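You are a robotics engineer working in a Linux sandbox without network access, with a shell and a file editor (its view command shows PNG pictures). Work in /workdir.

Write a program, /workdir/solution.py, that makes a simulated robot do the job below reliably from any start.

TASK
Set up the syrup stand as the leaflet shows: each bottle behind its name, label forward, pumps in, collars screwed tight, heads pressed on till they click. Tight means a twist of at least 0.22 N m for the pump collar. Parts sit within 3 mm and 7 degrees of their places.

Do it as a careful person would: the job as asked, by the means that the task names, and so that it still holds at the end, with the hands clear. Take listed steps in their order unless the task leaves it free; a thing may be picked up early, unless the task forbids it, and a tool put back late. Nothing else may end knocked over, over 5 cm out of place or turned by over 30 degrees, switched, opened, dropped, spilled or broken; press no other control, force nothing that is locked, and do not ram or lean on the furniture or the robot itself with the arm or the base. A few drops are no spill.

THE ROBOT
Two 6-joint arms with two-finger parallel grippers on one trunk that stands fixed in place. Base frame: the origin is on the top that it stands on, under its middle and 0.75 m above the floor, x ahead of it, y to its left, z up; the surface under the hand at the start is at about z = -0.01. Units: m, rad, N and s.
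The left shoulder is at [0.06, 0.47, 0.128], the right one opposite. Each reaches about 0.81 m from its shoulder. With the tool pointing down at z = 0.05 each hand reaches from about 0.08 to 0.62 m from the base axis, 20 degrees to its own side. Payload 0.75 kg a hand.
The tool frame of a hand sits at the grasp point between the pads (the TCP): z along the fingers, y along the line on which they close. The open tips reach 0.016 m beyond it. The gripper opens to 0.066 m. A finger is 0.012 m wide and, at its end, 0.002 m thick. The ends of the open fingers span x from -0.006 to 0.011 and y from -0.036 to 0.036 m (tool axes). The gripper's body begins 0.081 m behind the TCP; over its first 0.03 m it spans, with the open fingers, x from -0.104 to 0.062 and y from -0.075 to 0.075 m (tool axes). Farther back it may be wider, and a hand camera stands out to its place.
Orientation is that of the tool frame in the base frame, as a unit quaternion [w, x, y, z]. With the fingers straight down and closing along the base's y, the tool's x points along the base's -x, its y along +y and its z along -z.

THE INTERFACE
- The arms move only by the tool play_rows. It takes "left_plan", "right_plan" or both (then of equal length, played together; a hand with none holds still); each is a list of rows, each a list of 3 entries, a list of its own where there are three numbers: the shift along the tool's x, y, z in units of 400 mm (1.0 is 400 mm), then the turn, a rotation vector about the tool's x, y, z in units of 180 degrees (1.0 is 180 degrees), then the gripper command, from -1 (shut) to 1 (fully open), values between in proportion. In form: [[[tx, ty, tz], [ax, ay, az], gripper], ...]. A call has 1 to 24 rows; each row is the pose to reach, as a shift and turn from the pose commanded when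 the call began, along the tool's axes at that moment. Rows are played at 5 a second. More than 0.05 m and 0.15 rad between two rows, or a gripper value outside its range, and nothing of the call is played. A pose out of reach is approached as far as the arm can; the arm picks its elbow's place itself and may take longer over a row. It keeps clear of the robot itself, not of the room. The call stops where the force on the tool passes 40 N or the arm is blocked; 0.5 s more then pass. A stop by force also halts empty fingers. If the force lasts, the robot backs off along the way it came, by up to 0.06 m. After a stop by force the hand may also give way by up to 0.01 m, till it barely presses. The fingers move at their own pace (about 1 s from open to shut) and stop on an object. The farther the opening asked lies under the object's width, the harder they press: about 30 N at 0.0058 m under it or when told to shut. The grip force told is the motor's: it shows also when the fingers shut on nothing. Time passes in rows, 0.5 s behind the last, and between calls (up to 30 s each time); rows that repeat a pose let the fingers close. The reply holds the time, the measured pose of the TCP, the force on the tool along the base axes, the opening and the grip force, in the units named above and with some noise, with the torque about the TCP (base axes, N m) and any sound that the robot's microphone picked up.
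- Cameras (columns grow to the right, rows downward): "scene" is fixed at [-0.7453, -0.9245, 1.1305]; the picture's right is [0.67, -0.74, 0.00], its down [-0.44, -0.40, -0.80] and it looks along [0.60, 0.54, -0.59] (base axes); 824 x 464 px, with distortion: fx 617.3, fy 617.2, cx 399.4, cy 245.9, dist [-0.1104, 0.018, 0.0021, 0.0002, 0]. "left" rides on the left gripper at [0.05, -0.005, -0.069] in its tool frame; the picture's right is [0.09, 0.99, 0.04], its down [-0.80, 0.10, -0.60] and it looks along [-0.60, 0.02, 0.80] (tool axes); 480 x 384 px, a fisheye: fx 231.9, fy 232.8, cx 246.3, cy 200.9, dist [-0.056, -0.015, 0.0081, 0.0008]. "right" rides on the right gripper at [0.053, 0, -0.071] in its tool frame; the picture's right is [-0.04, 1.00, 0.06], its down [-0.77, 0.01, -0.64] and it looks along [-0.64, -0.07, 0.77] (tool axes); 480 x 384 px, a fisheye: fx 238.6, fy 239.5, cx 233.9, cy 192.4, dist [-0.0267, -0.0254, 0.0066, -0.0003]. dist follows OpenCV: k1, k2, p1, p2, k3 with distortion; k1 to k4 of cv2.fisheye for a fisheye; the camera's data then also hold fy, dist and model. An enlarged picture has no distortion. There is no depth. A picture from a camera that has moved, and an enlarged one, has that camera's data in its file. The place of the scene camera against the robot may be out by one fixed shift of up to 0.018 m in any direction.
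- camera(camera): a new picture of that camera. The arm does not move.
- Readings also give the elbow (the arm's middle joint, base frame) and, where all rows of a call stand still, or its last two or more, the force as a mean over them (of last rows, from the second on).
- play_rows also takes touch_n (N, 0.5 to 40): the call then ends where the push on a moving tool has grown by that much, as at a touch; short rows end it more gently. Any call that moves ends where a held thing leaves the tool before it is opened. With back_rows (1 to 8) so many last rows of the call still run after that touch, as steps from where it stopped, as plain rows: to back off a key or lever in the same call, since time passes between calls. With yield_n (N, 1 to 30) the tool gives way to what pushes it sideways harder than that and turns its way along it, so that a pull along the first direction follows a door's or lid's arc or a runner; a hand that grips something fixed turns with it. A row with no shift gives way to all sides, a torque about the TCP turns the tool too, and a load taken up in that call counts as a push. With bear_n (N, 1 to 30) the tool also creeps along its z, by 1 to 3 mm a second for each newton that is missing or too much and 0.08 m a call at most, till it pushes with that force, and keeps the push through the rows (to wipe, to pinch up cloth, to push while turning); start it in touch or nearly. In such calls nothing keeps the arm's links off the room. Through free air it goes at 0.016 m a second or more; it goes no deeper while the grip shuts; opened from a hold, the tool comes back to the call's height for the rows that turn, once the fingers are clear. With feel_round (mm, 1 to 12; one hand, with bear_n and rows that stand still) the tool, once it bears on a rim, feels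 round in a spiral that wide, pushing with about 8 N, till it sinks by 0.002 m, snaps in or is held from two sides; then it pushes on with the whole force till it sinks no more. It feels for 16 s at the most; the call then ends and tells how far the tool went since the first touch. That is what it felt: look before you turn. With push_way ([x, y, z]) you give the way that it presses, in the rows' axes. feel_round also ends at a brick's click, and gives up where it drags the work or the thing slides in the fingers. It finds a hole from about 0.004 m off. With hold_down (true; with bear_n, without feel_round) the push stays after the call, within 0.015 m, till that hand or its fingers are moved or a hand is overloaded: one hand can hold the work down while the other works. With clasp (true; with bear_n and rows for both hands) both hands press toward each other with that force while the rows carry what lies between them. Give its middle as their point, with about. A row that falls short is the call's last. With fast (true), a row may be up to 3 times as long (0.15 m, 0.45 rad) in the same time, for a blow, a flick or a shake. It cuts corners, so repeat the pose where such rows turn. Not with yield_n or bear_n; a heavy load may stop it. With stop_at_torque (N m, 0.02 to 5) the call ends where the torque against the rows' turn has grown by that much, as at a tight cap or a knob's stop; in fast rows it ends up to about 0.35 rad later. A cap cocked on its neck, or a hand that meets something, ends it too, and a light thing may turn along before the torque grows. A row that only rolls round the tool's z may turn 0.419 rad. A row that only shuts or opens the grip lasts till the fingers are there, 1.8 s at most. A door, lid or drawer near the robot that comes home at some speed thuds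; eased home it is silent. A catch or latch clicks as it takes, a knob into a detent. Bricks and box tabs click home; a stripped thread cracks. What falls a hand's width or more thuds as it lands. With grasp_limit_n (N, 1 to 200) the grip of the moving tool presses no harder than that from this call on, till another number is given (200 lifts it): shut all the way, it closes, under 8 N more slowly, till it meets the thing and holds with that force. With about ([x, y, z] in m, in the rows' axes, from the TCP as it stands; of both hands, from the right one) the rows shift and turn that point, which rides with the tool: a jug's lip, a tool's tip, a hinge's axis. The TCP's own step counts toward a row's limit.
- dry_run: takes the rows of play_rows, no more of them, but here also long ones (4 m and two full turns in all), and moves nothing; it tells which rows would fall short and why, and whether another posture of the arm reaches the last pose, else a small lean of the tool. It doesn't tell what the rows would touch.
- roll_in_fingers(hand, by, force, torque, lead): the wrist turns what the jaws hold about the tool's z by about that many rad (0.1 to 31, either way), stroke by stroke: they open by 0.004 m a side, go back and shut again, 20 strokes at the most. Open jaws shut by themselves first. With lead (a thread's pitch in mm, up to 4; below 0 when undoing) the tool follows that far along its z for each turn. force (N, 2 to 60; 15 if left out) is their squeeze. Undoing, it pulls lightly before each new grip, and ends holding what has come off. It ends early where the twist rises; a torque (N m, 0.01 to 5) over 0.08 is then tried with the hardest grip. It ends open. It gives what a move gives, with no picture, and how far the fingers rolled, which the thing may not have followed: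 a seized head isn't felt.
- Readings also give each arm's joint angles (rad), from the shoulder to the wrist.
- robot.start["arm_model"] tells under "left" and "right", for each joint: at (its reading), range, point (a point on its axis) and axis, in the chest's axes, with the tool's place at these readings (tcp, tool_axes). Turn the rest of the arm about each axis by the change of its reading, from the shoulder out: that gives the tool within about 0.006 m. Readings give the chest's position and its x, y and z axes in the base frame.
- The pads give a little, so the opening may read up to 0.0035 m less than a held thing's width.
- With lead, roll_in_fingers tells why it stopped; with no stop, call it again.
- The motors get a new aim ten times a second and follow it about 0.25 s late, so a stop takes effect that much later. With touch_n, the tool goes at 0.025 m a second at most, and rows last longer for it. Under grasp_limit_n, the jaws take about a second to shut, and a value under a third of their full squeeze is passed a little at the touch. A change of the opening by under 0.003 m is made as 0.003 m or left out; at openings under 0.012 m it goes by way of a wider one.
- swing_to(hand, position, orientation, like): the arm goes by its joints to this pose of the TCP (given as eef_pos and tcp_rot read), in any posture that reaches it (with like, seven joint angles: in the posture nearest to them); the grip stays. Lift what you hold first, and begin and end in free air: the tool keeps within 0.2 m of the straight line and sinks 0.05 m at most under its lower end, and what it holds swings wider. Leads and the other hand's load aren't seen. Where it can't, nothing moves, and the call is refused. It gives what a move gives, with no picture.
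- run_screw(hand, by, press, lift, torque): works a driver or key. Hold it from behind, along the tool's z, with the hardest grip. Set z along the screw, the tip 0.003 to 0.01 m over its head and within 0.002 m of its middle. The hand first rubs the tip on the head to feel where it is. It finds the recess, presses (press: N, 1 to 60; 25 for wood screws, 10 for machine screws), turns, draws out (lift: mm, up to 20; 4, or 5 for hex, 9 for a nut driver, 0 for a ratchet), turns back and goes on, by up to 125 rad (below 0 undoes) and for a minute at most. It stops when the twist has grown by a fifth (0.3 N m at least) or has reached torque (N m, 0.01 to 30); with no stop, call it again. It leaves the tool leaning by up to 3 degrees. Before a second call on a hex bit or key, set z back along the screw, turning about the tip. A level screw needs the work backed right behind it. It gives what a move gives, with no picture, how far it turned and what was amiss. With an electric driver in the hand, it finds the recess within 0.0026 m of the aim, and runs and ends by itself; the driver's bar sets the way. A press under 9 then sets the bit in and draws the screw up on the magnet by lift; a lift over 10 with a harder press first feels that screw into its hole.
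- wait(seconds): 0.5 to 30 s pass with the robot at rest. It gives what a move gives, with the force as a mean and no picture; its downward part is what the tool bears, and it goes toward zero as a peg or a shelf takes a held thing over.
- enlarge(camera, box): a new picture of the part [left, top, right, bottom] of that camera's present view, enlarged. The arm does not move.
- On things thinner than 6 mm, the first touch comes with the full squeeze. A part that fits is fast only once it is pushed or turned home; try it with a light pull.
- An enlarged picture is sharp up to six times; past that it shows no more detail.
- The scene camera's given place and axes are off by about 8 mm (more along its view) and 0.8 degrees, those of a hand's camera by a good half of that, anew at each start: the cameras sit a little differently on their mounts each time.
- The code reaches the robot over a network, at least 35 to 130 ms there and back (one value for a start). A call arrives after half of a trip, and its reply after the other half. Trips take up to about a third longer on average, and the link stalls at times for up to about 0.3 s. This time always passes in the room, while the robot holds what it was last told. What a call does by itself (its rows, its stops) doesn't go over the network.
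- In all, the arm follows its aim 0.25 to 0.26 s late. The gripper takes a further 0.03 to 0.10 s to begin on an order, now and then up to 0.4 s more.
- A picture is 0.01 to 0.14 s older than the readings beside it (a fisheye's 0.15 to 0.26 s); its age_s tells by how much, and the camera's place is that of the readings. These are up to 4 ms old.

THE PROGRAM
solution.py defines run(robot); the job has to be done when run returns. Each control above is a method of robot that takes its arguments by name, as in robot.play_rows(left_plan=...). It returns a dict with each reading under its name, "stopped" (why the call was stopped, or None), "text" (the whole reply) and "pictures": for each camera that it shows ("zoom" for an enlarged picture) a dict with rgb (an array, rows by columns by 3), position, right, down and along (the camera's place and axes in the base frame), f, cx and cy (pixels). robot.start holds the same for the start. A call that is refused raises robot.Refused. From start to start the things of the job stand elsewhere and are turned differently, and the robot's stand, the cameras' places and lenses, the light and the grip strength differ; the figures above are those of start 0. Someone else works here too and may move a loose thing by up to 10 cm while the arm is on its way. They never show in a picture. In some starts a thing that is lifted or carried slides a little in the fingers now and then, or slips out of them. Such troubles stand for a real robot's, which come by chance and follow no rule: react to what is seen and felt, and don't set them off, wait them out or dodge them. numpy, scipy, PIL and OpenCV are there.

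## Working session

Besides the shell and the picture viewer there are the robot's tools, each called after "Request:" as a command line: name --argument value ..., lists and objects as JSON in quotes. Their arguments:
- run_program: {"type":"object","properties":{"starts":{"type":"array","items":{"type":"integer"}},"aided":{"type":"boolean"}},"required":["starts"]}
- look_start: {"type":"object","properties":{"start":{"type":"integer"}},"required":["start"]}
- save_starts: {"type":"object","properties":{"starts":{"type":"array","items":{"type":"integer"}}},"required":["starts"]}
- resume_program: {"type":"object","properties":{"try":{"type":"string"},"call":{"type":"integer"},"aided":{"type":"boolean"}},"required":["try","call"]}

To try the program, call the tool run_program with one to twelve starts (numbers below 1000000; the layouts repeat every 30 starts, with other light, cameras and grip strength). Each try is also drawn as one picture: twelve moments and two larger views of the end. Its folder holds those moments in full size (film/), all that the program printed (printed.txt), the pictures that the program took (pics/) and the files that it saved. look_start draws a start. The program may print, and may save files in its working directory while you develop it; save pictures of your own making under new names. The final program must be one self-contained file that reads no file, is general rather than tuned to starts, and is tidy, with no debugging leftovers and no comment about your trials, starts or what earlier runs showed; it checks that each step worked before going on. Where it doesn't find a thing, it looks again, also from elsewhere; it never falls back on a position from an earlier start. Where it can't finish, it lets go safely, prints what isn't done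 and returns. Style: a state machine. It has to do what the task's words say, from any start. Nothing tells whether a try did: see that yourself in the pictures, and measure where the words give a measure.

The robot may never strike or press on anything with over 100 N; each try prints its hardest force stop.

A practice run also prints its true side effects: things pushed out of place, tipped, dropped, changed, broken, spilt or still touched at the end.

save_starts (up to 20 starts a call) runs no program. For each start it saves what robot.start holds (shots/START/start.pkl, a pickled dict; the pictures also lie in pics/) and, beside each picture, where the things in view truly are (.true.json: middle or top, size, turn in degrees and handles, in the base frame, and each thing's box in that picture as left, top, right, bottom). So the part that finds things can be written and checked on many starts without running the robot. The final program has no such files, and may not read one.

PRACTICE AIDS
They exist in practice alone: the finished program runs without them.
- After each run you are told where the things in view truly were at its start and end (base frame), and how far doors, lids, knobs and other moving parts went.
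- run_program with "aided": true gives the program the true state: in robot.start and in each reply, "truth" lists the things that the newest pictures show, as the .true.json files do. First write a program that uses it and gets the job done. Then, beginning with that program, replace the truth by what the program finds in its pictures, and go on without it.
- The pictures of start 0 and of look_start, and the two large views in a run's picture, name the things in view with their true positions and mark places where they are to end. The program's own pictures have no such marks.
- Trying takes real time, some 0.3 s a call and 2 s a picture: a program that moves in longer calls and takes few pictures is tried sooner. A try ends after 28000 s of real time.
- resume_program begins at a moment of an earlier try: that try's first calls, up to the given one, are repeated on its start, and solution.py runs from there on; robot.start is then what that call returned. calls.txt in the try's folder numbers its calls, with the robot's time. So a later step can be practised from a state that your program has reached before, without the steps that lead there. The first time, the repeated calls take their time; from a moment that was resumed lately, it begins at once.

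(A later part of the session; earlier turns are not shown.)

```bash
cd /workdir && cat src/1_geometry.py src/2_arm.py
```

```text
import collections
import contextlib
import functools
import itertools

import cv2
import numpy as np
from scipy.ndimage import gaussian_filter1d
from scipy.spatial.transform import Rotation

# ------------------------------------------------------------------ geometry

MM = 0.001
DEG = np.pi / 180
EX, EY, EZ = np.eye(3)
DOWN = np.diag([-1.0, 1.0, -1.0])
norm = np.linalg.norm


class Trouble(Exception):
    """A step did not go as it should."""


def unit(v):
    return v / (norm(v, axis=-1, keepdims=True) + 1e-12)


def wrap(angle):
    return (angle + np.pi) % (2 * np.pi) - np.pi


def heading(v):
    return np.arctan2(v[1], v[0])


def level(angle):
    """The level unit vector of a heading."""
    return np.array([np.cos(angle), np.sin(angle), 0.0])


def eased(count):
    """Shares of a way that begin and end slowly."""
    return (1 - np.cos(np.pi * np.arange(1, count + 1) / count)) / 2


def corners(middle, size):
    return np.add(middle, np.array(list(itertools.product((-0.5, 0.5), repeat=3))) * size)


def rotm(vector):
    return cv2.Rodrigues(np.asarray(vector, float))[0]


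def rotv(matrix):
    return Rotation.from_matrix(matrix).as_rotvec()


def rz(angle):
    return rotm(EZ * angle)


class Pose:
    """A rigid frame: its origin p and its axes R (as columns)."""

    def __init__(self, p=(0, 0, 0), R=None):
        self.p = np.array(p, float)
        self.R = np.eye(3) if R is None else R

    def __matmul__(self, other):
        return Pose(self.p + self.R @ other.p, self.R @ other.R)

    def __call__(self, points):
        return np.asarray(points, float) @ self.R.T + self.p

    def inv(self):
        return Pose(-self.R.T @ self.p, self.R.T)

    def moved(self, shift, turn=(0, 0, 0)):
        """Shifted along, and turned in place about, the outer axes."""
        return Pose(self.p + shift, rotm(turn) @ self.R)

    def raised(self, height):
        return Pose(self.p + height * EZ, self.R)

    def turned(self, angles):
        """A list of this pose, turned about its own z by each of the angles."""
        return [self @ Pose(R=rz(angle)) for angle in angles]

    def to(self, other):
        """The shift and turn (six numbers) that lead to the other pose."""
        return np.r_[other.p - self.p, rotv(other.R @ self.R.T)]

    def upright(self):
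        return Pose(self.p, rz(self.yaw))

    @property
    def yaw(self):
        return np.arctan2(self.R[1, 0] - self.R[0, 1], self.R[0, 0] + self.R[1, 1])

    @property
    def tilt(self):
        return np.arccos(np.clip(self.R[2, 2], -1, 1))


def line(start, end, pace):
    """Poses that ease along a straight line, about pace apart."""
    way = start.to(end)
    count = int(max(norm(way[:3]) / pace, norm(way[3:]) / 0.09)) + 2
    return [start.moved(share * way[:3], share * way[3:]) for share in eased(count)]


def tool_rot(yaw, pitch=0.0, bank=0.0):
    """Tool axes: the camera faces yaw; the fingers lean that way by pitch and to the left by bank."""
    return rz(yaw) @ rotm([bank, -pitch, 0.0]) @ DOWN


def tool_angles(R):
    yaw = Pose(R=R @ DOWN).yaw
    lean = rotv(rz(-yaw) @ R @ DOWN)
    return np.array([yaw, -lean[1], lean[0]])


# ---------------------------------------------------------------------- arms

JOINTS = [0, 1, 3, 4, 5, 6]
JOINT_AXES = [EZ, EY, EY, EX, EY, EX]
FLANGE = np.array([[0.0, 0, 1], [0, 1, 0], [-1, 0, 0]])
FULL_GAP = 0.066
# The joints' stiffness (N m a rad), how far gravity draws them from their aims, and how far friction holds them back.
STIFFNESS = np.array([200, 290, 270, 90, 110, 40])
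SAG = np.array([0, -22.5, -10, 8, -1, 0]) * 1e-3
FRICTION, FRICTION_OF_LOAD = 2e-3, 0.52
# What is calibrated of an arm: joint offsets, shift and turn of the camera, sag of four joints, lean of the base.
ARM_ERROR_SPREAD = np.r_[np.array([2, 1, 1, 4, 4, 4]) * DEG, [5 * MM] * 3, [0.45 * DEG] * 3, [0.3 * DEG] * 6]


class Link:
    """The connection to the robot, with its latest readings."""

    def __init__(self, robot):
        self.robot = robot
        self.readings, self.sounds = robot.start, ""

    def call(self, control, **arguments):
        try:
            reply = getattr(self.robot, control)(**arguments)
        except self.robot.Refused as refusal:
            raise Trouble(f"{control} was refused: {refusal}") from None
        if "time_s" in reply:
            self.readings = reply
            self.sounds += "".join(row for row in reply["text"].splitlines() if row.startswith("heard"))
        return reply

    def clicked(self):
        return "snap" in self.sounds or "click" in self.sounds


def camera_pose(picture):
    axes = np.array([picture["right"], picture["down"], picture["along"]]).T
    return Pose(picture["position"], Rotation.from_matrix(axes).as_matrix())


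def gravity_loads(q):
    """How much of its greatest gravity load each joint bears, roughly."""
    upper, fore = np.cos(np.cumsum(q[1:3]))
    hand = np.cos(q[4]) * fore - np.sin(q[4]) * np.cos(q[3]) * np.sin(q[1] + q[2])
    return np.array([0, 0.7 * upper + 0.45 * fore + 0.1 * hand, fore + 0.2 * hand, np.sin(q[4]) * np.sin(q[3]) * fore, hand, 0])


class Arm:
    """One arm. Poses given to and by it are true poses: the calibrated errors are taken off here."""

    def __init__(self, link, name):
        self.link, self.name = link, name
        start = link.robot.start
        model, chest = start["arm_model"][name], np.array(start["chest position"])
        points = np.array(model["point"]) + chest
        tool = Pose(model["tcp"] + chest, Rotation.from_matrix(np.array(model["tool_axes"]).T).as_matrix())
        self.shoulder = points[1]
        self.side = np.sign(self.shoulder[1])
        self.lengths = [0, norm(points[3] - points[1]), norm(points[5] - points[3]), 0, 0, norm(tool.p - points[5])]
        q = self.inverse(tool)
        self.signs = np.sign((self.chain(q)[2] * np.array(model["axis"])[JOINTS]).sum(1))
        self.zero = q - self.signs * np.array(model["at"])[JOINTS]
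        self.limits = np.sort(self.zero + self.signs * np.array(model["range"])[JOINTS].T, axis=0)
        self.lens = start["pictures"][name]
        self.told_mount = tool.inv() @ camera_pose(self.lens)
        self.errors = np.zeros(len(ARM_ERROR_SPREAD))
        self.aim, self.bias = tool, np.zeros(6)
        self.opening = FULL_GAP
        self.held, self.in_hand = None, None

    # kinematics

    def chain(self, q):
        """The tool's pose, and a point and the axis of each joint."""
        p, R, points, axes = self.shoulder, np.eye(3), [], []
        for angle, axis, length in zip(q, JOINT_AXES, self.lengths):
            points.append(p)
            axes.append(R @ axis)
            R = R @ rotm(axis * angle)
            p = p + length * R[:, 0]
        return Pose(p, R @ FLANGE), np.array(points), np.array(axes)

    def forward(self, q):
        return self.chain(q)[0]

    def wrist(self, pose):
        return pose.p - self.lengths[5] * pose.R[:, 2] - self.shoulder

    def drawn_in(self, pose):
        """The pose, brought toward the shoulder if it is too far."""
        wrist = self.wrist(pose)
        reach = np.sqrt(max((0.977 * sum(self.lengths[1:3])) ** 2 - wrist[2] ** 2, 0))
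        return pose.moved(min(0, reach - norm(wrist[:2])) * level(heading(wrist)))

    def inverse(self, pose):
        """Joint angles with the elbow up; the elbow is straight where the pose is too far."""
        upper, fore = self.lengths[1:3]
        wrist = self.wrist(pose)
        elbow = np.arccos(np.clip((wrist @ wrist - upper**2 - fore**2) / (2 * upper * fore), -1, 1))
        waist = heading(wrist)
        lift = -np.arctan2(wrist[2], norm(wrist[:2])) - np.arctan2(fore * np.sin(elbow), upper + fore * np.cos(elbow))
        W = (rz(waist) @ rotm(EY * (lift + elbow))).T @ pose.R @ FLANGE.T
        return np.array([waist, lift, elbow, np.arctan2(W[1, 0], -W[2, 0]),
                         np.arccos(np.clip(W[0, 0], -1, 1)), np.arctan2(W[0, 1], W[0, 2])])

    def jacobian(self, q, point):
        _, points, axes = self.chain(q)
        return np.vstack([np.cross(axes, point - points).T, axes.T])

    def ease(self, pose):
        """How far (rad) the pose is from a joint's limit, a straight elbow or a straight wrist."""
        q = self.inverse(pose)
        read = q - self.errors[:6]
        return min((read - self.limits[0]).min() - 0.06, (self.limits[1] - read).min() - 0.06,
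                   q[2] - 0.42, q[4] - 0.4, 1.4 - abs(q[3]))

    def true_forward(self, q, errors=None):
        """Where the tool truly is at these readings."""
        errors = self.errors if errors is None else errors
        tool = self.forward(q + errors[:6] + np.r_[0, errors[12:16], 0] * gravity_loads(q))
        lean = rotm(np.r_[errors[16:], 0])
        return Pose(self.shoulder - lean @ self.shoulder, lean) @ tool

    def readings_for(self, pose):
        q = self.inverse(pose)
        guess = q - self.errors[:6]
        return guess + wrap(q - self.inverse(self.true_forward(guess)))

    def mount(self, errors=None):
        """The camera's true pose in the tool frame."""
        errors = self.errors if errors is None else errors
        return self.told_mount.moved(errors[6:9], errors[9:12])

    def camera_joints(self, told):
        """The joint readings that go with the told pose of the camera."""
        return self.inverse(told @ self.told_mount.inv())

    # readings

    def reading(self, what):
        return np.array(self.link.readings[f"{self.name}_{what}"], float)

    def joints(self):
        """The joint readings, refined by the finer reading of the tool's place."""
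        q = self.zero + self.signs * self.reading("joint angles")[JOINTS]
        told = Pose(self.reading("eef_pos"), Rotation.from_quat(np.roll(self.reading("tcp_rot"), -1)).as_matrix())
        weight = np.repeat([6.0, 0.6], 3)
        J = self.jacobian(q, told.p) * weight[:, None]
        return q + np.linalg.solve(J.T @ J + np.eye(6), J.T @ (self.forward(q).to(told) * weight))

    def pose(self):
        return self.true_forward(self.joints())

    def gap(self):
        return float(self.reading("finger_gap"))

    def empty(self):
        return self.gap() < 3 * MM

    def support(self):
        """The upward force on the tool; friction makes up to 7 N of it."""
        return self.reading("contact_force")[2]

    # motion

    def send(self, aims, **options):
        """Plays motor aims (poses) as rows. Gives why the robot stopped, or None."""
        poses = []
        for aim in aims:
            last = poses[-1] if poses else self.aim
            step = last.to(aim)
            count = int(max(norm(step[:3]) / 0.048, norm(step[3:]) / 0.145)) + 1
            poses += [last.moved(*np.split(step * (i + 1) / count, 2)) for i in range(count)]
        grip = float(np.clip(2 * self.opening / FULL_GAP - 1, -1, 1))
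        for first in range(0, len(poses), 24):
            steps = [self.aim.inv() @ pose for pose in poses[first:first + 24]]
            rows = [[(step.p / 0.4).tolist(), (rotv(step.R) / np.pi).tolist(), grip] for step in steps]
            reply = self.link.call("play_rows", **{f"{self.name}_plan": rows}, **options)
            self.aim = self.aim @ steps[-1]
            self.aim.R = Rotation.from_matrix(self.aim.R).as_matrix()
            if reply["stopped"] or "out of reach" in reply["text"]:
                self.aim = self.forward(self.joints())
                self.anchor()
                return reply["stopped"] or "out of reach"
        return None

    def anchor(self):
        """Gives the motors a known aim that holds the arm where it is: rows are relative, and their sum drifts."""
        q, like = self.joints(), np.zeros(7)
        like[JOINTS], self.bias = self.signs * (q - self.zero), np.zeros(6)
        aim = self.forward(q + self.lead(q, 0))
        with contextlib.suppress(Trouble):
            self.link.call("swing_to", hand=self.name, position=aim.p.tolist(), like=like.tolist(),
                           orientation=np.roll(Rotation.from_matrix(aim.R).as_quat(), 1).tolist())
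            self.aim = aim

    def lead(self, q, ways, push=0.0):
        """How far the aims lie ahead of joints that move in some ways (-1 to 1), while the tool pushes down (N)."""
        weight = WEIGHTS.get(self.held.kind, 0) if self.held else 0
        sag = SAG * gravity_loads(q) + self.jacobian(q, self.forward(q).p)[2] * (weight - push) / STIFFNESS
        return sag + ways * (FRICTION + FRICTION_OF_LOAD * abs(sag)) + self.bias

    def drive(self, path, push=0.0, learn=0.5, **options):
        """Leads the joints along a path of readings. A share of the miss at its end is made up for from then on."""
        last, ways, aims = self.joints(), np.zeros(6), []
        for q in path:
            ways = np.clip(ways + (q - last) / 0.0012, -1, 1)
            aims.append(self.forward(q + self.lead(q, ways, push)))
            last = q
        stopped = self.send(aims, **options)
        if not stopped:
            self.bias = np.clip(self.bias + learn * (last - self.joints()), -0.015, 0.015)
        return stopped

    def follow(self, poses, **options):
        return self.drive([self.readings_for(pose) for pose in poses], **options)

    def sweep(self, start, end):
        """Poses on a way round the shoulder on which the tool keeps its lean."""
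        ends = []
        for pose in (start, end):
            q, (yaw, pitch, bank) = self.inverse(pose), tool_angles(pose.R)
            wrist = self.wrist(pose)
            ends.append(np.array([q[0], norm(wrist[:2]), wrist[2], q[0] - q[5] + wrap(yaw - q[0] + q[5]), pitch, bank]))
        poses = []
        for share in eased(int(max(norm(end.p - start.p) / 0.022, norm((ends[1] - ends[0])[3:]) / 0.1)) + 2):
            waist, out, up, *angles = ends[0] + share * (ends[1] - ends[0])
            R = tool_rot(*angles)
            poses.append(Pose(self.shoulder + out * level(waist) + up * EZ + self.lengths[5] * R[:, 2], R))
        return poses

    def swing(self, start, end):
        """Poses on the way that the joints go most simply."""
        first, last = self.inverse(start), self.inverse(end)
        count = int(max(norm(end.p - start.p) / 0.032, abs(last - first).max() / 0.1)) + 2
        return [self.forward(first + share * (last - first)) for share in eased(count)]

    def glide(self, poses):
        """Goes through free air."""
        self.insist(self.follow(poses) or self.support() > 13 and "it rests on something")

    def move(self, goal, pace=0.015):
        self.glide(line(self.pose(), goal, pace))

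    def insist(self, stopped):
        if stopped:
            raise Trouble(f"the {self.name} arm was stopped: {stopped}")

    def off(self, goal, point):
        """The shift of a point of the tool, and the turn, that lead to the goal."""
        pose = self.pose()
        return np.r_[goal(point) - pose(point), pose.to(goal)[3:]]

    def nudge(self, goal, point, rise, **options):
        """A small move that brings a point of the tool in line with its place at the goal, while it rises or sinks."""
        weight = 1 / np.array([0.2 * MM, 0.2 * MM, 3 * MM, 0.4 * DEG, 0.4 * DEG, 0.4 * DEG])
        effort = 1 / np.array([0.02, 0.002, 0.004, 0.02, 0.02, 0.03])
        q, off = self.joints(), self.off(goal, point) * [1, 1, 0, 1, 1, 1]
        J = self.jacobian(q + self.errors[:6], self.pose()(point))
        weighted = J * weight[:, None]
        step = np.linalg.solve(weighted.T @ weighted + np.diag(effort**2), weighted.T @ (off * weight))
        step += np.linalg.solve(J, np.r_[rise * EZ, 0, 0, 0])
        shares = np.linspace(0, 1, 3 + int(abs(rise) / (3 * MM)))[1:]
        self.insist(self.drive([q + share * step for share in shares], **options))

    def settle(self, goal, point, within=0.5 * MM, tries=6):
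        for _ in range(tries):
            off = self.off(goal, point)
            rise = off[2] if abs(off[2]) > within + MM else 0.0
            if norm(off[:2]) < within and not rise and norm(off[3:]) < 0.8 * DEG:
                return
            self.nudge(goal, point, rise, learn=0.35)

    def lower(self, goal, point, push=3.0, step=4 * MM, free=np.inf):
        """Goes down in steps to the goal, or till it is borne against a push (N). Gives the height that is left.

        Nothing is met higher than free above the goal.
        """
        height, pushing = -self.off(goal, point)[2], 0.0
        while height > MM and self.support() < push + 14 and pushing <= push + 4 * (self.support() < 5):
            before, down = height, np.clip(height, 2 * MM, step)
            self.nudge(goal, point, -down, push=pushing, learn=0.35 * (height - down > free))
            height = -self.off(goal, point)[2]
            pushing = pushing + push / 2 if before - height < 0.3 * down else 0.0
        return height

    def relax(self):
        """Stops pushing."""
        self.insist(self.drive([self.joints()] * 2, learn=0))

    def grip(self, opening):
        """Moves the fingers to an opening (m); 0 shuts them with all their force."""
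        self.opening = opening
        self.insist(self.send([self.aim] * 3))
```

```bash
cd /workdir && cat src/3_vision.py src/4_shapes.py
```

```text
# -------------------------------------------------------------------- seeing


def sample(image, pixels):
    """The image's values at an array of pixel places; zero outside of it."""
    shape = pixels.shape[:-1]
    flat = pixels.reshape(-1, 2).astype(np.float32)
    grid = np.vstack([flat, np.zeros((-len(flat) % 256 or 256, 2), np.float32)]).reshape(-1, 256, 2)
    values = cv2.remap(image, grid, None, cv2.INTER_LINEAR)
    return values.reshape(-1, *image.shape[2:])[:len(flat)].reshape(shape + image.shape[2:])


def project(lens, points):
    """Pixel places of points that are given in the camera's frame."""
    x, y, z = np.moveaxis(points, -1, 0)
    if lens.get("model") == "fisheye":
        radius = np.hypot(x, y) + 1e-12
        angle = np.minimum(np.arctan2(radius, z), 1.5)
        scale = angle * np.polyval(np.r_[lens["dist"][::-1], 1], angle**2) / radius
    else:
        scale = 1 / np.maximum(z, 1e-3)
    return np.stack([lens["cx"] + lens["f"] * scale * x, lens["cy"] + lens.get("fy", lens["f"]) * scale * y], -1)


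class View:
    """A picture from a hand's camera, with the camera's true pose."""

    def __init__(self, arm, picture):
        self.arm, self.lens = arm, picture
        self.joints = arm.camera_joints(camera_pose(picture))
        self.tool = arm.true_forward(self.joints)
        self.camera = self.tool @ arm.mount()
        self.rgb = np.asarray(picture["rgb"], np.float32)
        self.free = np.ones(self.rgb.shape[:2], np.float32)
        if picture.get("model") == "fisheye":
            v, u = np.indices(self.free.shape)
            self.free[np.hypot(u - picture["cx"], v - picture["cy"]) > 0.98 * picture["f"]] = 0
        for piece in finger_pieces(arm.gap()):
            self.hide(self.tool(piece))

    def pixels(self, points):
        return project(self.lens, self.camera.inv()(points))

    def hide(self, body):
        """Takes what a convex body, given by its corners, covers out of use."""
        points = self.camera.inv()((body[:, None] + body[None]).reshape(-1, 3) / 2)
        points = points[unit(points)[:, 2] > 0.15]
        if len(points) > 2:
            cv2.fillConvexPoly(self.free, cv2.convexHull(project(self.lens, points).astype(np.int32)), 0)

    def shows(self, pixels):
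        return sample(self.free, pixels) > 0.99

    def density(self, point):
        """Pixels to the metre at a point."""
        return norm(self.pixels(point + MM * self.camera.R[:, 0]) - self.pixels(point)) / MM

    def balanced(self):
        """The picture in shares of the table's colour."""
        pixels = self.rgb[::3, ::3][self.free[::3, ::3] > 0]
        pixels = pixels[pixels.min(1) >= np.percentile(pixels.min(1), 45)]
        return cv2.GaussianBlur(self.rgb, (0, 0), 0.7) / (np.median(pixels, axis=0) + 1)

    def across(self, edges):
        """Pixel places of edge samples and the directions across them, from the inner side out."""
        at = self.pixels(edges[:, :3])
        along = self.pixels(edges[:, :3] + 1e-4 * edges[:, 3:6]) - at
        out = self.pixels(edges[:, :3] + 1e-4 * edges[:, 6:9]) - at
        normal = unit(along[:, ::-1] * [-1, 1])
        return at, normal * np.where((normal * out).sum(1) < 0, -1, 1)[:, None]

    def find_edges(self, edges, reach):
        """Looks across each sample for its change of colour. Gives places, directions, seen, found."""
        at, normal = self.across(edges)
        offsets = np.arange(-np.ceil(reach) - 3, np.ceil(reach) + 3.1, 0.5)
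        line = at[:, None] + offsets[None, :, None] * normal[:, None]
        colours = sample(self.rgb, line)
        for side in (-1.2, 1.2):
            colours += sample(self.rgb, line + side * (normal[:, ::-1] * [-1, 1])[:, None])
        slope = 2 * gaussian_filter1d(colours, 1.8, axis=1, order=1) / (gaussian_filter1d(colours, 8, axis=1) + 24)
        strength = edge_strength(slope, edges[:, None, 9:12])
        usable = cv2.erode(self.shows(line).astype(np.uint8), np.ones((1, 11), np.uint8), borderValue=0) > 0
        best = (strength * usable * np.exp(-0.5 * (offsets / reach) ** 2))[:, 1:-1].argmax(1) + 1
        row = np.arange(len(edges))
        before, peak, after = (strength[row, best + i] for i in (-1, 0, 1))
        offset = offsets[best] + 0.25 * np.clip((before - after) / np.minimum(before - 2 * peak + after, -1e-9), -2, 2)
        seen = usable[:, len(offsets) // 2]
        found = seen & usable[row, best] & (peak > np.maximum(0.05 * norm(edges[:, 9:12], axis=1), 0.012))
        return at + offset[:, None] * normal, normal, seen, found

    def edge_score(self, edges, shifts, blur):
        """How well the edges match the picture under each of the shifts."""
        logs = cv2.GaussianBlur(np.log(self.rgb + 8), (0, 0), blur)
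        free = cv2.erode(self.free, np.ones((int(2 * blur) | 1,) * 2))[..., None]
        at, normal = self.across(edges)
        places = self.pixels(edges[:, None, :3] + shifts[None])
        slope = sum(sample(cv2.Sobel(logs, -1, 1 - i, i) * free, places) * normal[:, i, None, None] for i in (0, 1))
        full = np.maximum(norm(edges[:, None, 9:12], axis=2), 0.2) * 1.6 / blur
        return np.clip(edge_strength(slope, edges[:, None, 9:12]) / full, -1, 1).sum(0)


def look(arm):
    return View(arm, arm.link.call("camera", camera=arm.name)["pictures"][arm.name])


def in_sight(arm, pose, point):
    return unit((pose @ arm.mount()).inv()(point))[2] > np.cos(42 * DEG)


def zoom(arm, points, margin=6):
    """An enlarged view that takes in the points."""
    size = np.array(arm.lens["rgb"].shape[1::-1])
    pixels = project(arm.lens, (arm.pose() @ arm.mount()).inv()(points))
    low = np.clip(pixels.min(0) - margin, 0, size - 40)
    high = np.clip(pixels.max(0) + margin, low + 40, size)
    reply = arm.link.call("enlarge", camera=arm.name, box=[int(value) for value in (*low, *high)])
    return View(arm, reply["pictures"]["zoom"])


def edge_strength(slope, step):
    """The slope's part along the expected step of colour; all of it where none is expected."""
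    return np.where(step.any(-1), (slope * unit(step)).sum(-1), 0.8 * norm(slope, axis=-1))


def placed_edges(outline, pose, scale, view):
    """The edges of an outline that face the camera, in the base frame."""
    edges = outline(pose.inv()(view.camera.p) / scale)
    return np.hstack([pose(scale * edges[:, :3]), edges[:, 3:6] @ pose.R.T, edges[:, 6:9] @ pose.R.T, edges[:, 9:]])


def search(outline, scale, view, poses, reach, count=1, axes=(EX, EY), steps=10):
    """The poses that match best, each unlike the others, of some poses under a grid of shifts along two axes."""
    line = np.linspace(-reach, reach, 2 * steps + 1)
    shifts = np.array([a * axes[0] + b * axes[1] for a in line for b in line if np.hypot(a, b) <= reach * 1.05])
    blur = max(1.2, 0.6 * view.density(placed_edges(outline, poses[0], scale, view)[:, :3].mean(0)) * reach / steps)
    scores = np.array([view.edge_score(placed_edges(outline, pose, scale, view), shifts, blur) for pose in poses])
    found = []
    for _ in range(count):
        pose, shift = np.unravel_index(scores.argmax(), scores.shape)
        found.append(poses[pose].moved(shifts[shift]))
        scores[:, norm(shifts - shifts[shift], axis=1) < 1.5 * reach / steps] = -np.inf
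    return found


class Fit:
    """Lays an outline on the edges in some views.

    spread: how far the pose may stray from the guess, along and about the axes. Results: pose, match (the
    share of the visible outline that lies on edges), support (their count) and information.
    """

    def __init__(self, outline, scale, views, guess, spread, reach=3 * MM, axes=(EX, EY, EZ)):
        self.pose = guess
        root = np.kron(np.eye(2), axes) / spread
        prior = root @ root.T
        for share in (1, 0.7, 0.45, 0.3, 0.2, 0.2):
            marks = []
            for view in views:
                edges = placed_edges(outline, self.pose, scale, view)
                pixels = max(2.5, max(share * reach, 0.55 * MM) * view.density(edges[:, :3].mean(0)))
                at, normal, seen, found = view.find_edges(edges, pixels)
                marks.append((view, self.pose.inv()(edges[found, :3]), at[found], normal[found], pixels, seen.sum()))
            for _ in range(3):
                miss, J, tolerance = (np.concatenate(part) for part in zip(*(self.misses(*m[:5]) for m in marks)))
                weight = 1 / (tolerance**2 + miss**2) / (1 + (miss / (3 * tolerance)) ** 2)
                self.information = J.T @ (J * weight[:, None])
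                step = np.linalg.solve(self.information + prior, J.T @ (miss * weight) + prior @ self.pose.to(guess))
                self.pose = self.pose.moved(step[:3], step[3:])
        self.support = int((abs(miss) < 1.8 * tolerance).sum())
        self.match = self.support / max(sum(mark[5] for mark in marks), 30)

    def misses(self, view, points, at, normal, pixels):
        points = self.pose(points)
        here = view.pixels(points)
        slope = np.stack([((view.pixels(points + 1e-5 * axis) - here) * normal).sum(1) / 1e-5 for axis in np.eye(3)], 1)
        J = np.hstack([slope, np.cross(points - self.pose.p, slope)])
        return ((at - here) * normal).sum(1), J, np.full(len(points), pixels / 4)


def soft(value, start, end):
    """A ramp from 0 at start to 1 at end."""
    return np.clip((value - start) / (end - start), 0, 1).astype(np.float32)


def hues(balanced):
    """How much each pixel looks like each flavour's colour, like gold, black, grey and steel, and how light it is."""
    red, green, blue = np.moveaxis(np.log(balanced + 0.06), -1, 0)
    lightness = balanced.max(-1)
    return {"vanilla": soft(green - blue, 0.2, 0.45) * soft(red - green, -0.25, -0.1) * soft(red - green, 0.5, 0.35)
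            * soft(green - blue - (red - green), 0.05, 0.25),
            "cherry": soft(red - green, 0.25, 0.55) * soft(red - green - (green - blue), 0.1, 0.35),
            "mint": soft(green - red, 0.18, 0.42) * soft(green - blue, 0.05, 0.2),
            "gold": soft(green - blue, 0.15, 0.4) * soft(green - blue - (red - green), 0, 0.15),
            "black": soft(lightness, 0.62, 0.38) * soft(red - blue, 0.5, 0.3),
            "grey": soft(abs(lightness - 0.7), 0.35, 0.18) * soft(abs(red - green) + abs(blue - green), 0.2, 0.12),
            "steel": soft(blue - red, -0.04, 0.12),
            "light": lightness.astype(np.float32)}


class Chart:
    """A level grid over the table, on which views are laid."""

    def __init__(self, views, low=(-0.1, -0.62), high=(0.72, 0.55), cell=2 * MM):
        self.low, self.cell = np.array(low), cell
        self.xy = np.stack(np.meshgrid(*(np.arange(a, b, cell) for a, b in zip(low, high)), indexing="ij"), -1)
        self.views, self.layers = [(view, view.balanced()) for view in views], {}
        self.likely = np.ones(self.xy.shape[:2])

    def layer(self, hue, height):
        """A hue in the mean of the views at one height: what truly lies that high comes out sharp."""
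        if height not in self.layers:
            points = np.dstack([self.xy, np.full(self.xy.shape[:2], height)])
            total = weights = 0.002
            for view, colours in self.views:
                pixels = view.pixels(points)
                weight = (view.shows(pixels) * unit(view.camera.p - points)[..., 2] ** 4)[..., None]
                total, weights = total + weight * sample(colours, pixels), weights + weight
            self.layers[height] = hues(total / weights)
        return self.layers[height][hue]

    def around(self, layer, inner, outer):
        """The mean of a layer over a ring around each cell."""
        radii = self.cell * norm(np.indices((41, 41)) - 20, axis=0)
        kernel = ((radii >= inner) & (radii <= outer)).astype(np.float32)
        return cv2.filter2D(layer, -1, kernel / kernel.sum())

    def along(self, layer, yaw, ahead, aside):
        """The mean of a layer over a rectangle, given by two ranges, that is turned about each cell."""
        reach = int(np.hypot(abs(np.array(ahead)).max(), abs(np.array(aside)).max()) / self.cell) + 1
        x, y = np.tensordot(rz(-yaw)[:2, :2], self.cell * (np.indices((2 * reach + 1,) * 2) - reach), 1)
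        kernel = ((x >= ahead[0]) & (x <= ahead[1]) & (y >= aside[0]) & (y <= aside[1])).astype(np.float32)
        return cv2.filter2D(layer, -1, kernel / kernel.sum())

    def peaks(self, score, least, apart=0.025):
        """The scores and places of the peaks, the highest first."""
        score, found = score * self.likely, []
        while score.max() > least and len(found) < 10:
            found.append((score.max(), self.xy.reshape(-1, 2)[score.argmax()]))
            score[norm(self.xy - found[-1][1], axis=2) < apart] = least
        return found


# -------------------------------------------------------------------- shapes
# Sizes are those of a set of scale 1; the scale is measured. An edge sample is a row of twelve
# numbers: its place, its direction, the way out of the face, and the step of colour met that way.

FLAVOURS = ("vanilla", "cherry", "mint")
PAINT = {"table": (1, 1, 1), "wood": (0.52, 0.38, 0.28), "pocket": (0.2, 0.17, 0.15), "gold": (0.9, 0.7, 0.3),
         "vanilla": (1.17, 1.0, 0.25), "cherry": (0.9, 0.23, 0.23), "mint": (0.27, 0.8, 0.47)}
STAND_HEIGHT = 0.031
STAND_TOP = (0.2395, 0.0973)
PITCH = 0.078
POCKET_SIDE, POCKET_Y = 0.0513, 0.0087
PLATE, PLATE_Y = (0.0628, 0.0212), -0.0339
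BOTTLE_HEIGHT, BOTTLE_HALF, BOTTLE_CORNER, BOTTLE_WALL = 0.116, 0.0248, 0.0098, (0.0024, 0.082)
SYRUP_FOOT, SYRUP_TOP, SYRUP_HALF, SYRUP_CORNER = 0.0048, 0.0805, 0.0231, 0.0095
LABEL_BANDS, LABEL_HALF = (0.0313, 0.0473, 0.0637, 0.0785), 0.0125
NECK_FOOT, NECK_RADIUS, MOUTH_RADIUS = 0.103, 0.0134, 0.00977
NECK_PROFILE = np.array([(13.35, 104.6), (13.35, 113)]) * MM
PUMP_HEIGHT, PUMP_STEP, PUMP_SEAT = 0.1446, 0.1255, 0.103
PUMP_PROFILE = np.array([(3.4, 0), (3.4, 60.7), (9.15, 70.6), (9.15, 103), (12.7, 103), (12.7, 105), (7.6, 105), (7.6, 124),
                         (6.1, 125.5), (5.2, 125.5), (5.2, 134.9), (3.6, 134.9), (3.6, 143.4), (2.5, 144.6)]) * MM
HOLDER_HEIGHT, HOLDER_TOP, HOLDER_FOOT, HOLDER_PITCH = 0.114, (0.169, 0.0376), (0.176, 0.068), 0.0526
COLLAR_HEIGHT, COLLAR_ROOF, COLLAR_RADIUS, COLLAR_HOLE = 0.0163, 0.013, 0.0169, 0.008
COLLAR_SEAT, THREAD_LENGTH, THREAD_LEAD = PUMP_SEAT + 2 * MM - COLLAR_ROOF, 0.007, 0.003
COLLAR_PROFILE = np.array([(17.05, -0.3), (16.87, 14)]) * MM
HEAD_HEIGHT, HEAD_SOCKET, HEAD_RADIUS = 0.0205, 0.0113, 0.0122
HEAD_PROFILE = np.array([(11.2, 0.7), (11.46, 20.5)]) * MM
SPOUT, SPOUT_RADIUS = np.array([(0, -12, 15.9), (0, -32.2, 15), (0, -39.3, 9.9)]) * MM, 0.0031
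WEIGHTS = {"bottle": 3.0}
ANY_STEP = np.zeros(3)


def colour_step(inner, outer):
    return np.log(np.add(PAINT[outer], 0.1)) - np.log(np.add(PAINT[inner], 0.1))


def hue_step(inner):
    """The step from a colour to a grey of the same brightness."""
    step = colour_step(inner, "table")
    return step - step.mean()


def stroke(start, end, count, out, step):
    start, end = np.array(start, float), np.array(end, float)
    shares = np.linspace(0.1, 0.9, count)[:, None]
    return np.hstack([start + shares * (end - start), np.tile(np.r_[unit(end - start), out, step], (count, 1))])


def frame(middle, size, step, spacing=0.005, axes=(EX, EY)):
    """The four sides of a rectangle."""
    sides = []
    for i, sign in itertools.product((0, 1), (-1, 1)):
        centre, half = middle + sign * axes[i] * size[i] / 2, axes[1 - i] * size[1 - i] / 2
        sides.append(stroke(centre - half, centre + half, max(2, int(size[1 - i] / spacing)), sign * axes[i], step))
    return np.vstack(sides)


def ring(radius, height, step, count=32):
    angles = np.arange(count) * 2 * np.pi / count
    out = np.stack([np.cos(angles), np.sin(angles), 0 * angles], 1)
    return np.hstack([radius * out + height * EZ, np.cross(EZ, out), out, np.tile(step, (count, 1))])


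def facing(edges, eye):
    """How squarely the way out of each sample points at the eye."""
    return (unit(eye - edges[:, :3]) * edges[:, 6:9]).sum(1)


def flanks(start, end, radius, eye, step, spacing=0.003):
    """The two sides of a round rod as the eye sees them."""
    axis = unit(end - start)
    to_eye = eye - start - (eye - start) @ axis * axis
    if norm(to_eye) < 2 * radius:
        return np.zeros((0, 12))
    near = radius / norm(to_eye)
    outs = [near * unit(to_eye) + sign * np.sqrt(1 - near**2) * np.cross(axis, unit(to_eye)) for sign in (-1, 1)]
    count = 2 + int(norm(end - start) * norm(to_eye) / norm(eye - start) / spacing)
    return np.vstack([stroke(start + radius * out, end + radius * out, count, out, step) for out in outs])


def drum(profile, eye, step):
    """The silhouette, from above, of a body between two rings."""
    foot, top = (ring(radius, height, step, 48) for radius, height in profile)
    sides = flanks(profile[0, 1] * EZ, profile[1, 1] * EZ, profile[:, 0].mean(), eye, step)
    sides[:, :2] = sides[:, 6:8] * np.interp(sides[:, 2:3], profile[:, 1], profile[:, 0])
    return np.vstack([top[facing(top, eye) < 0], foot[facing(foot, eye) > 0], sides])


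def covered(points, eye, profile, way=1):
    """Whether a turned body lies before the points as the eye sees them, or with way -1 behind them."""
    rays = points[:, None] + way * np.geomspace(0.8 * MM, 0.13, 70)[:, None] * unit(eye - points)[:, None]
    radii = np.interp(rays[..., 2], profile[:, 1], profile[:, 0], left=0, right=0)
    return (norm(rays[..., :2], axis=2) < radii - 0.1 * MM).any(1)


def stand_outline(order):
    """The stand's top: its origin is the middle of it, and the name plates lie toward -y."""
    inner = []
    for slot, flavour in enumerate(order):
        x = (slot - 1) * PITCH
        inner.append(frame(np.array([x, POCKET_Y, 0]), (POCKET_SIDE,) * 2, colour_step("pocket", "wood")))
        inner.append(frame(np.array([x, PLATE_Y, 0]), PLATE, colour_step(flavour, "wood"), 0.004))
    rim = frame(np.zeros(3), STAND_TOP, colour_step("wood", "table"), 0.006)

    def outline(eye):
        return np.vstack(inner + [rim[facing(rim, eye) < -0.1]])
    return outline


def rounded_square(half, corner, height, step):
    bends = ring(corner, height, step, 24)[1::2]
    bends[:, :2] += (half - corner) * np.sign(bends[:, :2])
    sides = frame(height * EZ, (2 * (half - corner),) * 2, step, 0.0025)
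    sides[:, :3] += corner * sides[:, 6:9]
    return np.vstack([bends, sides])


def corner_flanks(half, corner, low, high, eye, step):
    """The two sides of an upright body with a rounded square for its section."""
    edges = np.vstack([flanks(np.r_[xy, low], np.r_[xy, high], corner, eye, step)
                       for xy in itertools.product((corner - half, half - corner), repeat=2)])
    return edges[(edges[:, :2] * edges[:, 6:8] > 0).all(1)]


def bottle_outline(flavour):
    """The glass, and the syrup, which fades toward its edges. Origin: the middle of the foot; the label faces -y."""
    step = 0.2 * unit(hue_step(flavour))
    near = np.vstack([rounded_square(BOTTLE_HALF, BOTTLE_CORNER, BOTTLE_WALL[0], ANY_STEP),
                      rounded_square(SYRUP_HALF, SYRUP_CORNER, SYRUP_FOOT, step),
                      rounded_square(SYRUP_HALF, SYRUP_CORNER, SYRUP_TOP, ANY_STEP)])
    far = rounded_square(SYRUP_HALF, SYRUP_CORNER, SYRUP_TOP, step)
    lip, throat = ring(MOUTH_RADIUS, BOTTLE_HEIGHT, step), ring(MOUTH_RADIUS, NECK_FOOT, step)
    neck = np.array([(NECK_RADIUS + MM, NECK_FOOT), (NECK_RADIUS + MM, BOTTLE_HEIGHT)])

    def outline(eye):
        sides = corner_flanks(SYRUP_HALF, SYRUP_CORNER, SYRUP_FOOT, SYRUP_TOP, eye, step)
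        labelled = (sides[:, 1] < 0) & (sides[:, 2] > LABEL_BANDS[0])
        body = np.vstack([corner_flanks(BOTTLE_HALF, BOTTLE_CORNER, *BOTTLE_WALL, eye, ANY_STEP), sides[~labelled],
                          near[facing(near, eye) > 0.16], far[facing(far, eye) < 0.12]])
        mouth = np.vstack([lip[norm(sighted(lip, eye, NECK_FOOT), axis=1) < MOUTH_RADIUS],
                           throat[norm(sighted(throat, eye, BOTTLE_HEIGHT), axis=1) < MOUTH_RADIUS],
                           drum(NECK_PROFILE, eye, -step)])
        on_syrup = norm(sighted(mouth, eye, SYRUP_TOP), 4, axis=1) < SYRUP_HALF - 1.5 * MM
        end_on = abs((unit(eye - body[:, :3]) * body[:, 3:6]).sum(1)) > 0.92
        return np.vstack([body[~covered(body[:, :3], eye, neck) & ~(end_on & (body[:, 5] == 0))], mouth[on_syrup]])
    return outline


def labelled_bottle_outline(flavour, lowest=0.0):
    plain, step = bottle_outline(flavour), colour_step(flavour, "table")
    bands = np.vstack([stroke((-LABEL_HALF, -BOTTLE_HALF, z), (LABEL_HALF, -BOTTLE_HALF, z), 8, way * EZ, step + 0.2)
                       for z, way in zip(LABEL_BANDS, (1, -1, 1, -1))])

    def outline(eye):
        edges = np.vstack([plain(eye), bands[unit(eye - bands[:, :3])[:, 1] < -0.2]])
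        return edges[edges[:, 2] >= lowest]
    return outline


def sighted(edges, eye, height):
    """Where the lines of sight through the samples pass a height."""
    rays = edges[:, :3] - eye
    return eye[:2] + rays[:, :2] * (height - eye[2]) / rays[:, 2:]


def pump_outline(eye, lowest=0.0):
    """A pump from some height up. Origin: the end of its tube."""
    parts = [ring(radius, height, ANY_STEP, int(6 + 2.2 * radius / MM)) for radius, height in PUMP_PROFILE[np.r_[0, 5:14]]]
    parts += [flanks(low[1] * EZ, high[1] * EZ, low[0], eye, ANY_STEP, 0.002)
              for low, high in zip(PUMP_PROFILE, PUMP_PROFILE[1:]) if low[0] == high[0]]
    edges = np.vstack(parts)
    return edges[(edges[:, 2] >= lowest) & ~covered(edges[:, :3], eye, PUMP_PROFILE)]


def collar_outline(eye):
    """Origin: the middle of the collar's open foot."""
    hole = ring(COLLAR_HOLE, COLLAR_HEIGHT, -hue_step("gold"))
    return np.vstack([drum(COLLAR_PROFILE, eye, hue_step("gold")), hole[facing(hole, eye) > 0]])


def fitted_collar_outline(eye):
    edges = drum(COLLAR_PROFILE, eye, ANY_STEP)
    return edges[~covered(edges[:, :3] + COLLAR_SEAT * EZ, eye, PUMP_PROFILE[6:] + [MM, 0])]


def head_outline(eye):
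    """Origin: the middle of the head's foot; the spout points along -y."""
    step = np.full(3, 0.6)
    body = drum(HEAD_PROFILE, eye, step)
    spout = np.vstack([flanks(start, end, SPOUT_RADIUS, eye, step, 0.002) for start, end in zip(SPOUT, SPOUT[1:])])
    x, y = sighted(body, eye, SPOUT[0, 2]).T
    profile = np.array([(HEAD_RADIUS + MM, 0), (HEAD_RADIUS + MM, HEAD_HEIGHT)])
    lost = covered(spout[:, :3], eye, profile) | covered(spout[:, :3], eye, profile, -1)
    return np.vstack([body[(y > 0) | (abs(x) > 1.6 * SPOUT_RADIUS)], spout[~lost]])


def post(radius, low, high, half=(0, 0), middle=(0, 0)):
    """An upright solid with a rounded rectangle for its section: middle, half sizes, rounding."""
    return np.r_[middle, (low + high) / 2, half, (high - low) / 2, radius]


SOLIDS = {
    "stand": [post(0, -STAND_HEIGHT, 0, np.divide(STAND_TOP, 2))],
    "holder": [post(0, 0, HOLDER_HEIGHT, np.divide(HOLDER_TOP, 2)), post(0, 0, 0.004, np.divide(HOLDER_FOOT, 2))],
    "bottle": [post(0.0098, 0, 0.09, (0.015, 0.015)), post(0.021, 0.09, 0.099), post(NECK_RADIUS, 0.099, BOTTLE_HEIGHT)],
    "pump": [post(0.0034, 0, 0.065), post(0.0092, 0.065, PUMP_SEAT), post(0.0127, PUMP_SEAT, 0.105),
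             post(0.0076, 0.105, 0.125), post(0.0052, 0.125, PUMP_HEIGHT)],
    "collar": [post(COLLAR_RADIUS, 0, COLLAR_HEIGHT)],
    "head": [post(HEAD_RADIUS, 0, HEAD_HEIGHT), post(SPOUT_RADIUS, 0.008, 0.019, (0, 0.013), (0, -0.025))],
}

# Sections through a finger in the tool frame (mm): z, x from and to, y from and to beyond half the gap.
FINGER = np.array([(16, -1.5, 8.5, 0, 2.6), (-25, -17, 18, 4, 20), (-38, -23, 26, 5, 27), (-50, -28, 31, 5, 29),
                   (-62, -20, 20, 5, 29), (-76, -20, 20, 5, 29)]) * MM


def finger_pieces(gap, rim=0.7 * MM):
    """The corners of convex pieces that cover the fingers."""
    sections = [np.array([(x, y + gap / 2, z + rim) for x in (x0 - rim, x1 + rim) for y in (y0 - rim, y1 + rim)])
                for z, x0, x1, y0, y1 in FINGER]
    return [np.vstack(pair) * [1, side, 1] for pair in zip(sections, sections[1:]) for side in (-1, 1)]


def lattice(low, high, spacing=0.013):
    """Points over the faces of a box."""
    lines = [np.linspace(a, b, int((b - a) / spacing) + 2) for a, b in zip(low, high)]
    points = np.array(list(itertools.product(*lines)))
    return points[((points == low) | (points == high)).any(1)]


# The rail, the motor, the housing that stands out in front, and the camera.
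HAND_BODY = np.vstack([lattice((-0.02, -0.077, -0.101), (0.02, 0.077, -0.076), 0.016),
                       lattice((-0.04, -0.035, -0.23), (0.03, 0.035, -0.11), 0.04),
                       lattice((-0.112, -0.025, -0.142), (-0.055, 0.025, -0.098), 0.018),
                       lattice((0.042, -0.009, -0.096), (0.063, 0.009, -0.07))])
FINGER_POINTS = np.array([(x, y, z) for section in zip(FINGER, FINGER[1:])
                          for z, x0, x1, y0, y1 in np.linspace(*section, int((section[0][0] - section[1][0]) / 0.007) + 1,
                                                               endpoint=False)
                          for x in (x0, (x0 + x1) / 2, x1) for y in (y0, y1)])


def hand_points(gap):
    finger = FINGER_POINTS + gap / 2 * EY
    return np.vstack([finger, finger * [1, -1, 1], HAND_BODY])
```

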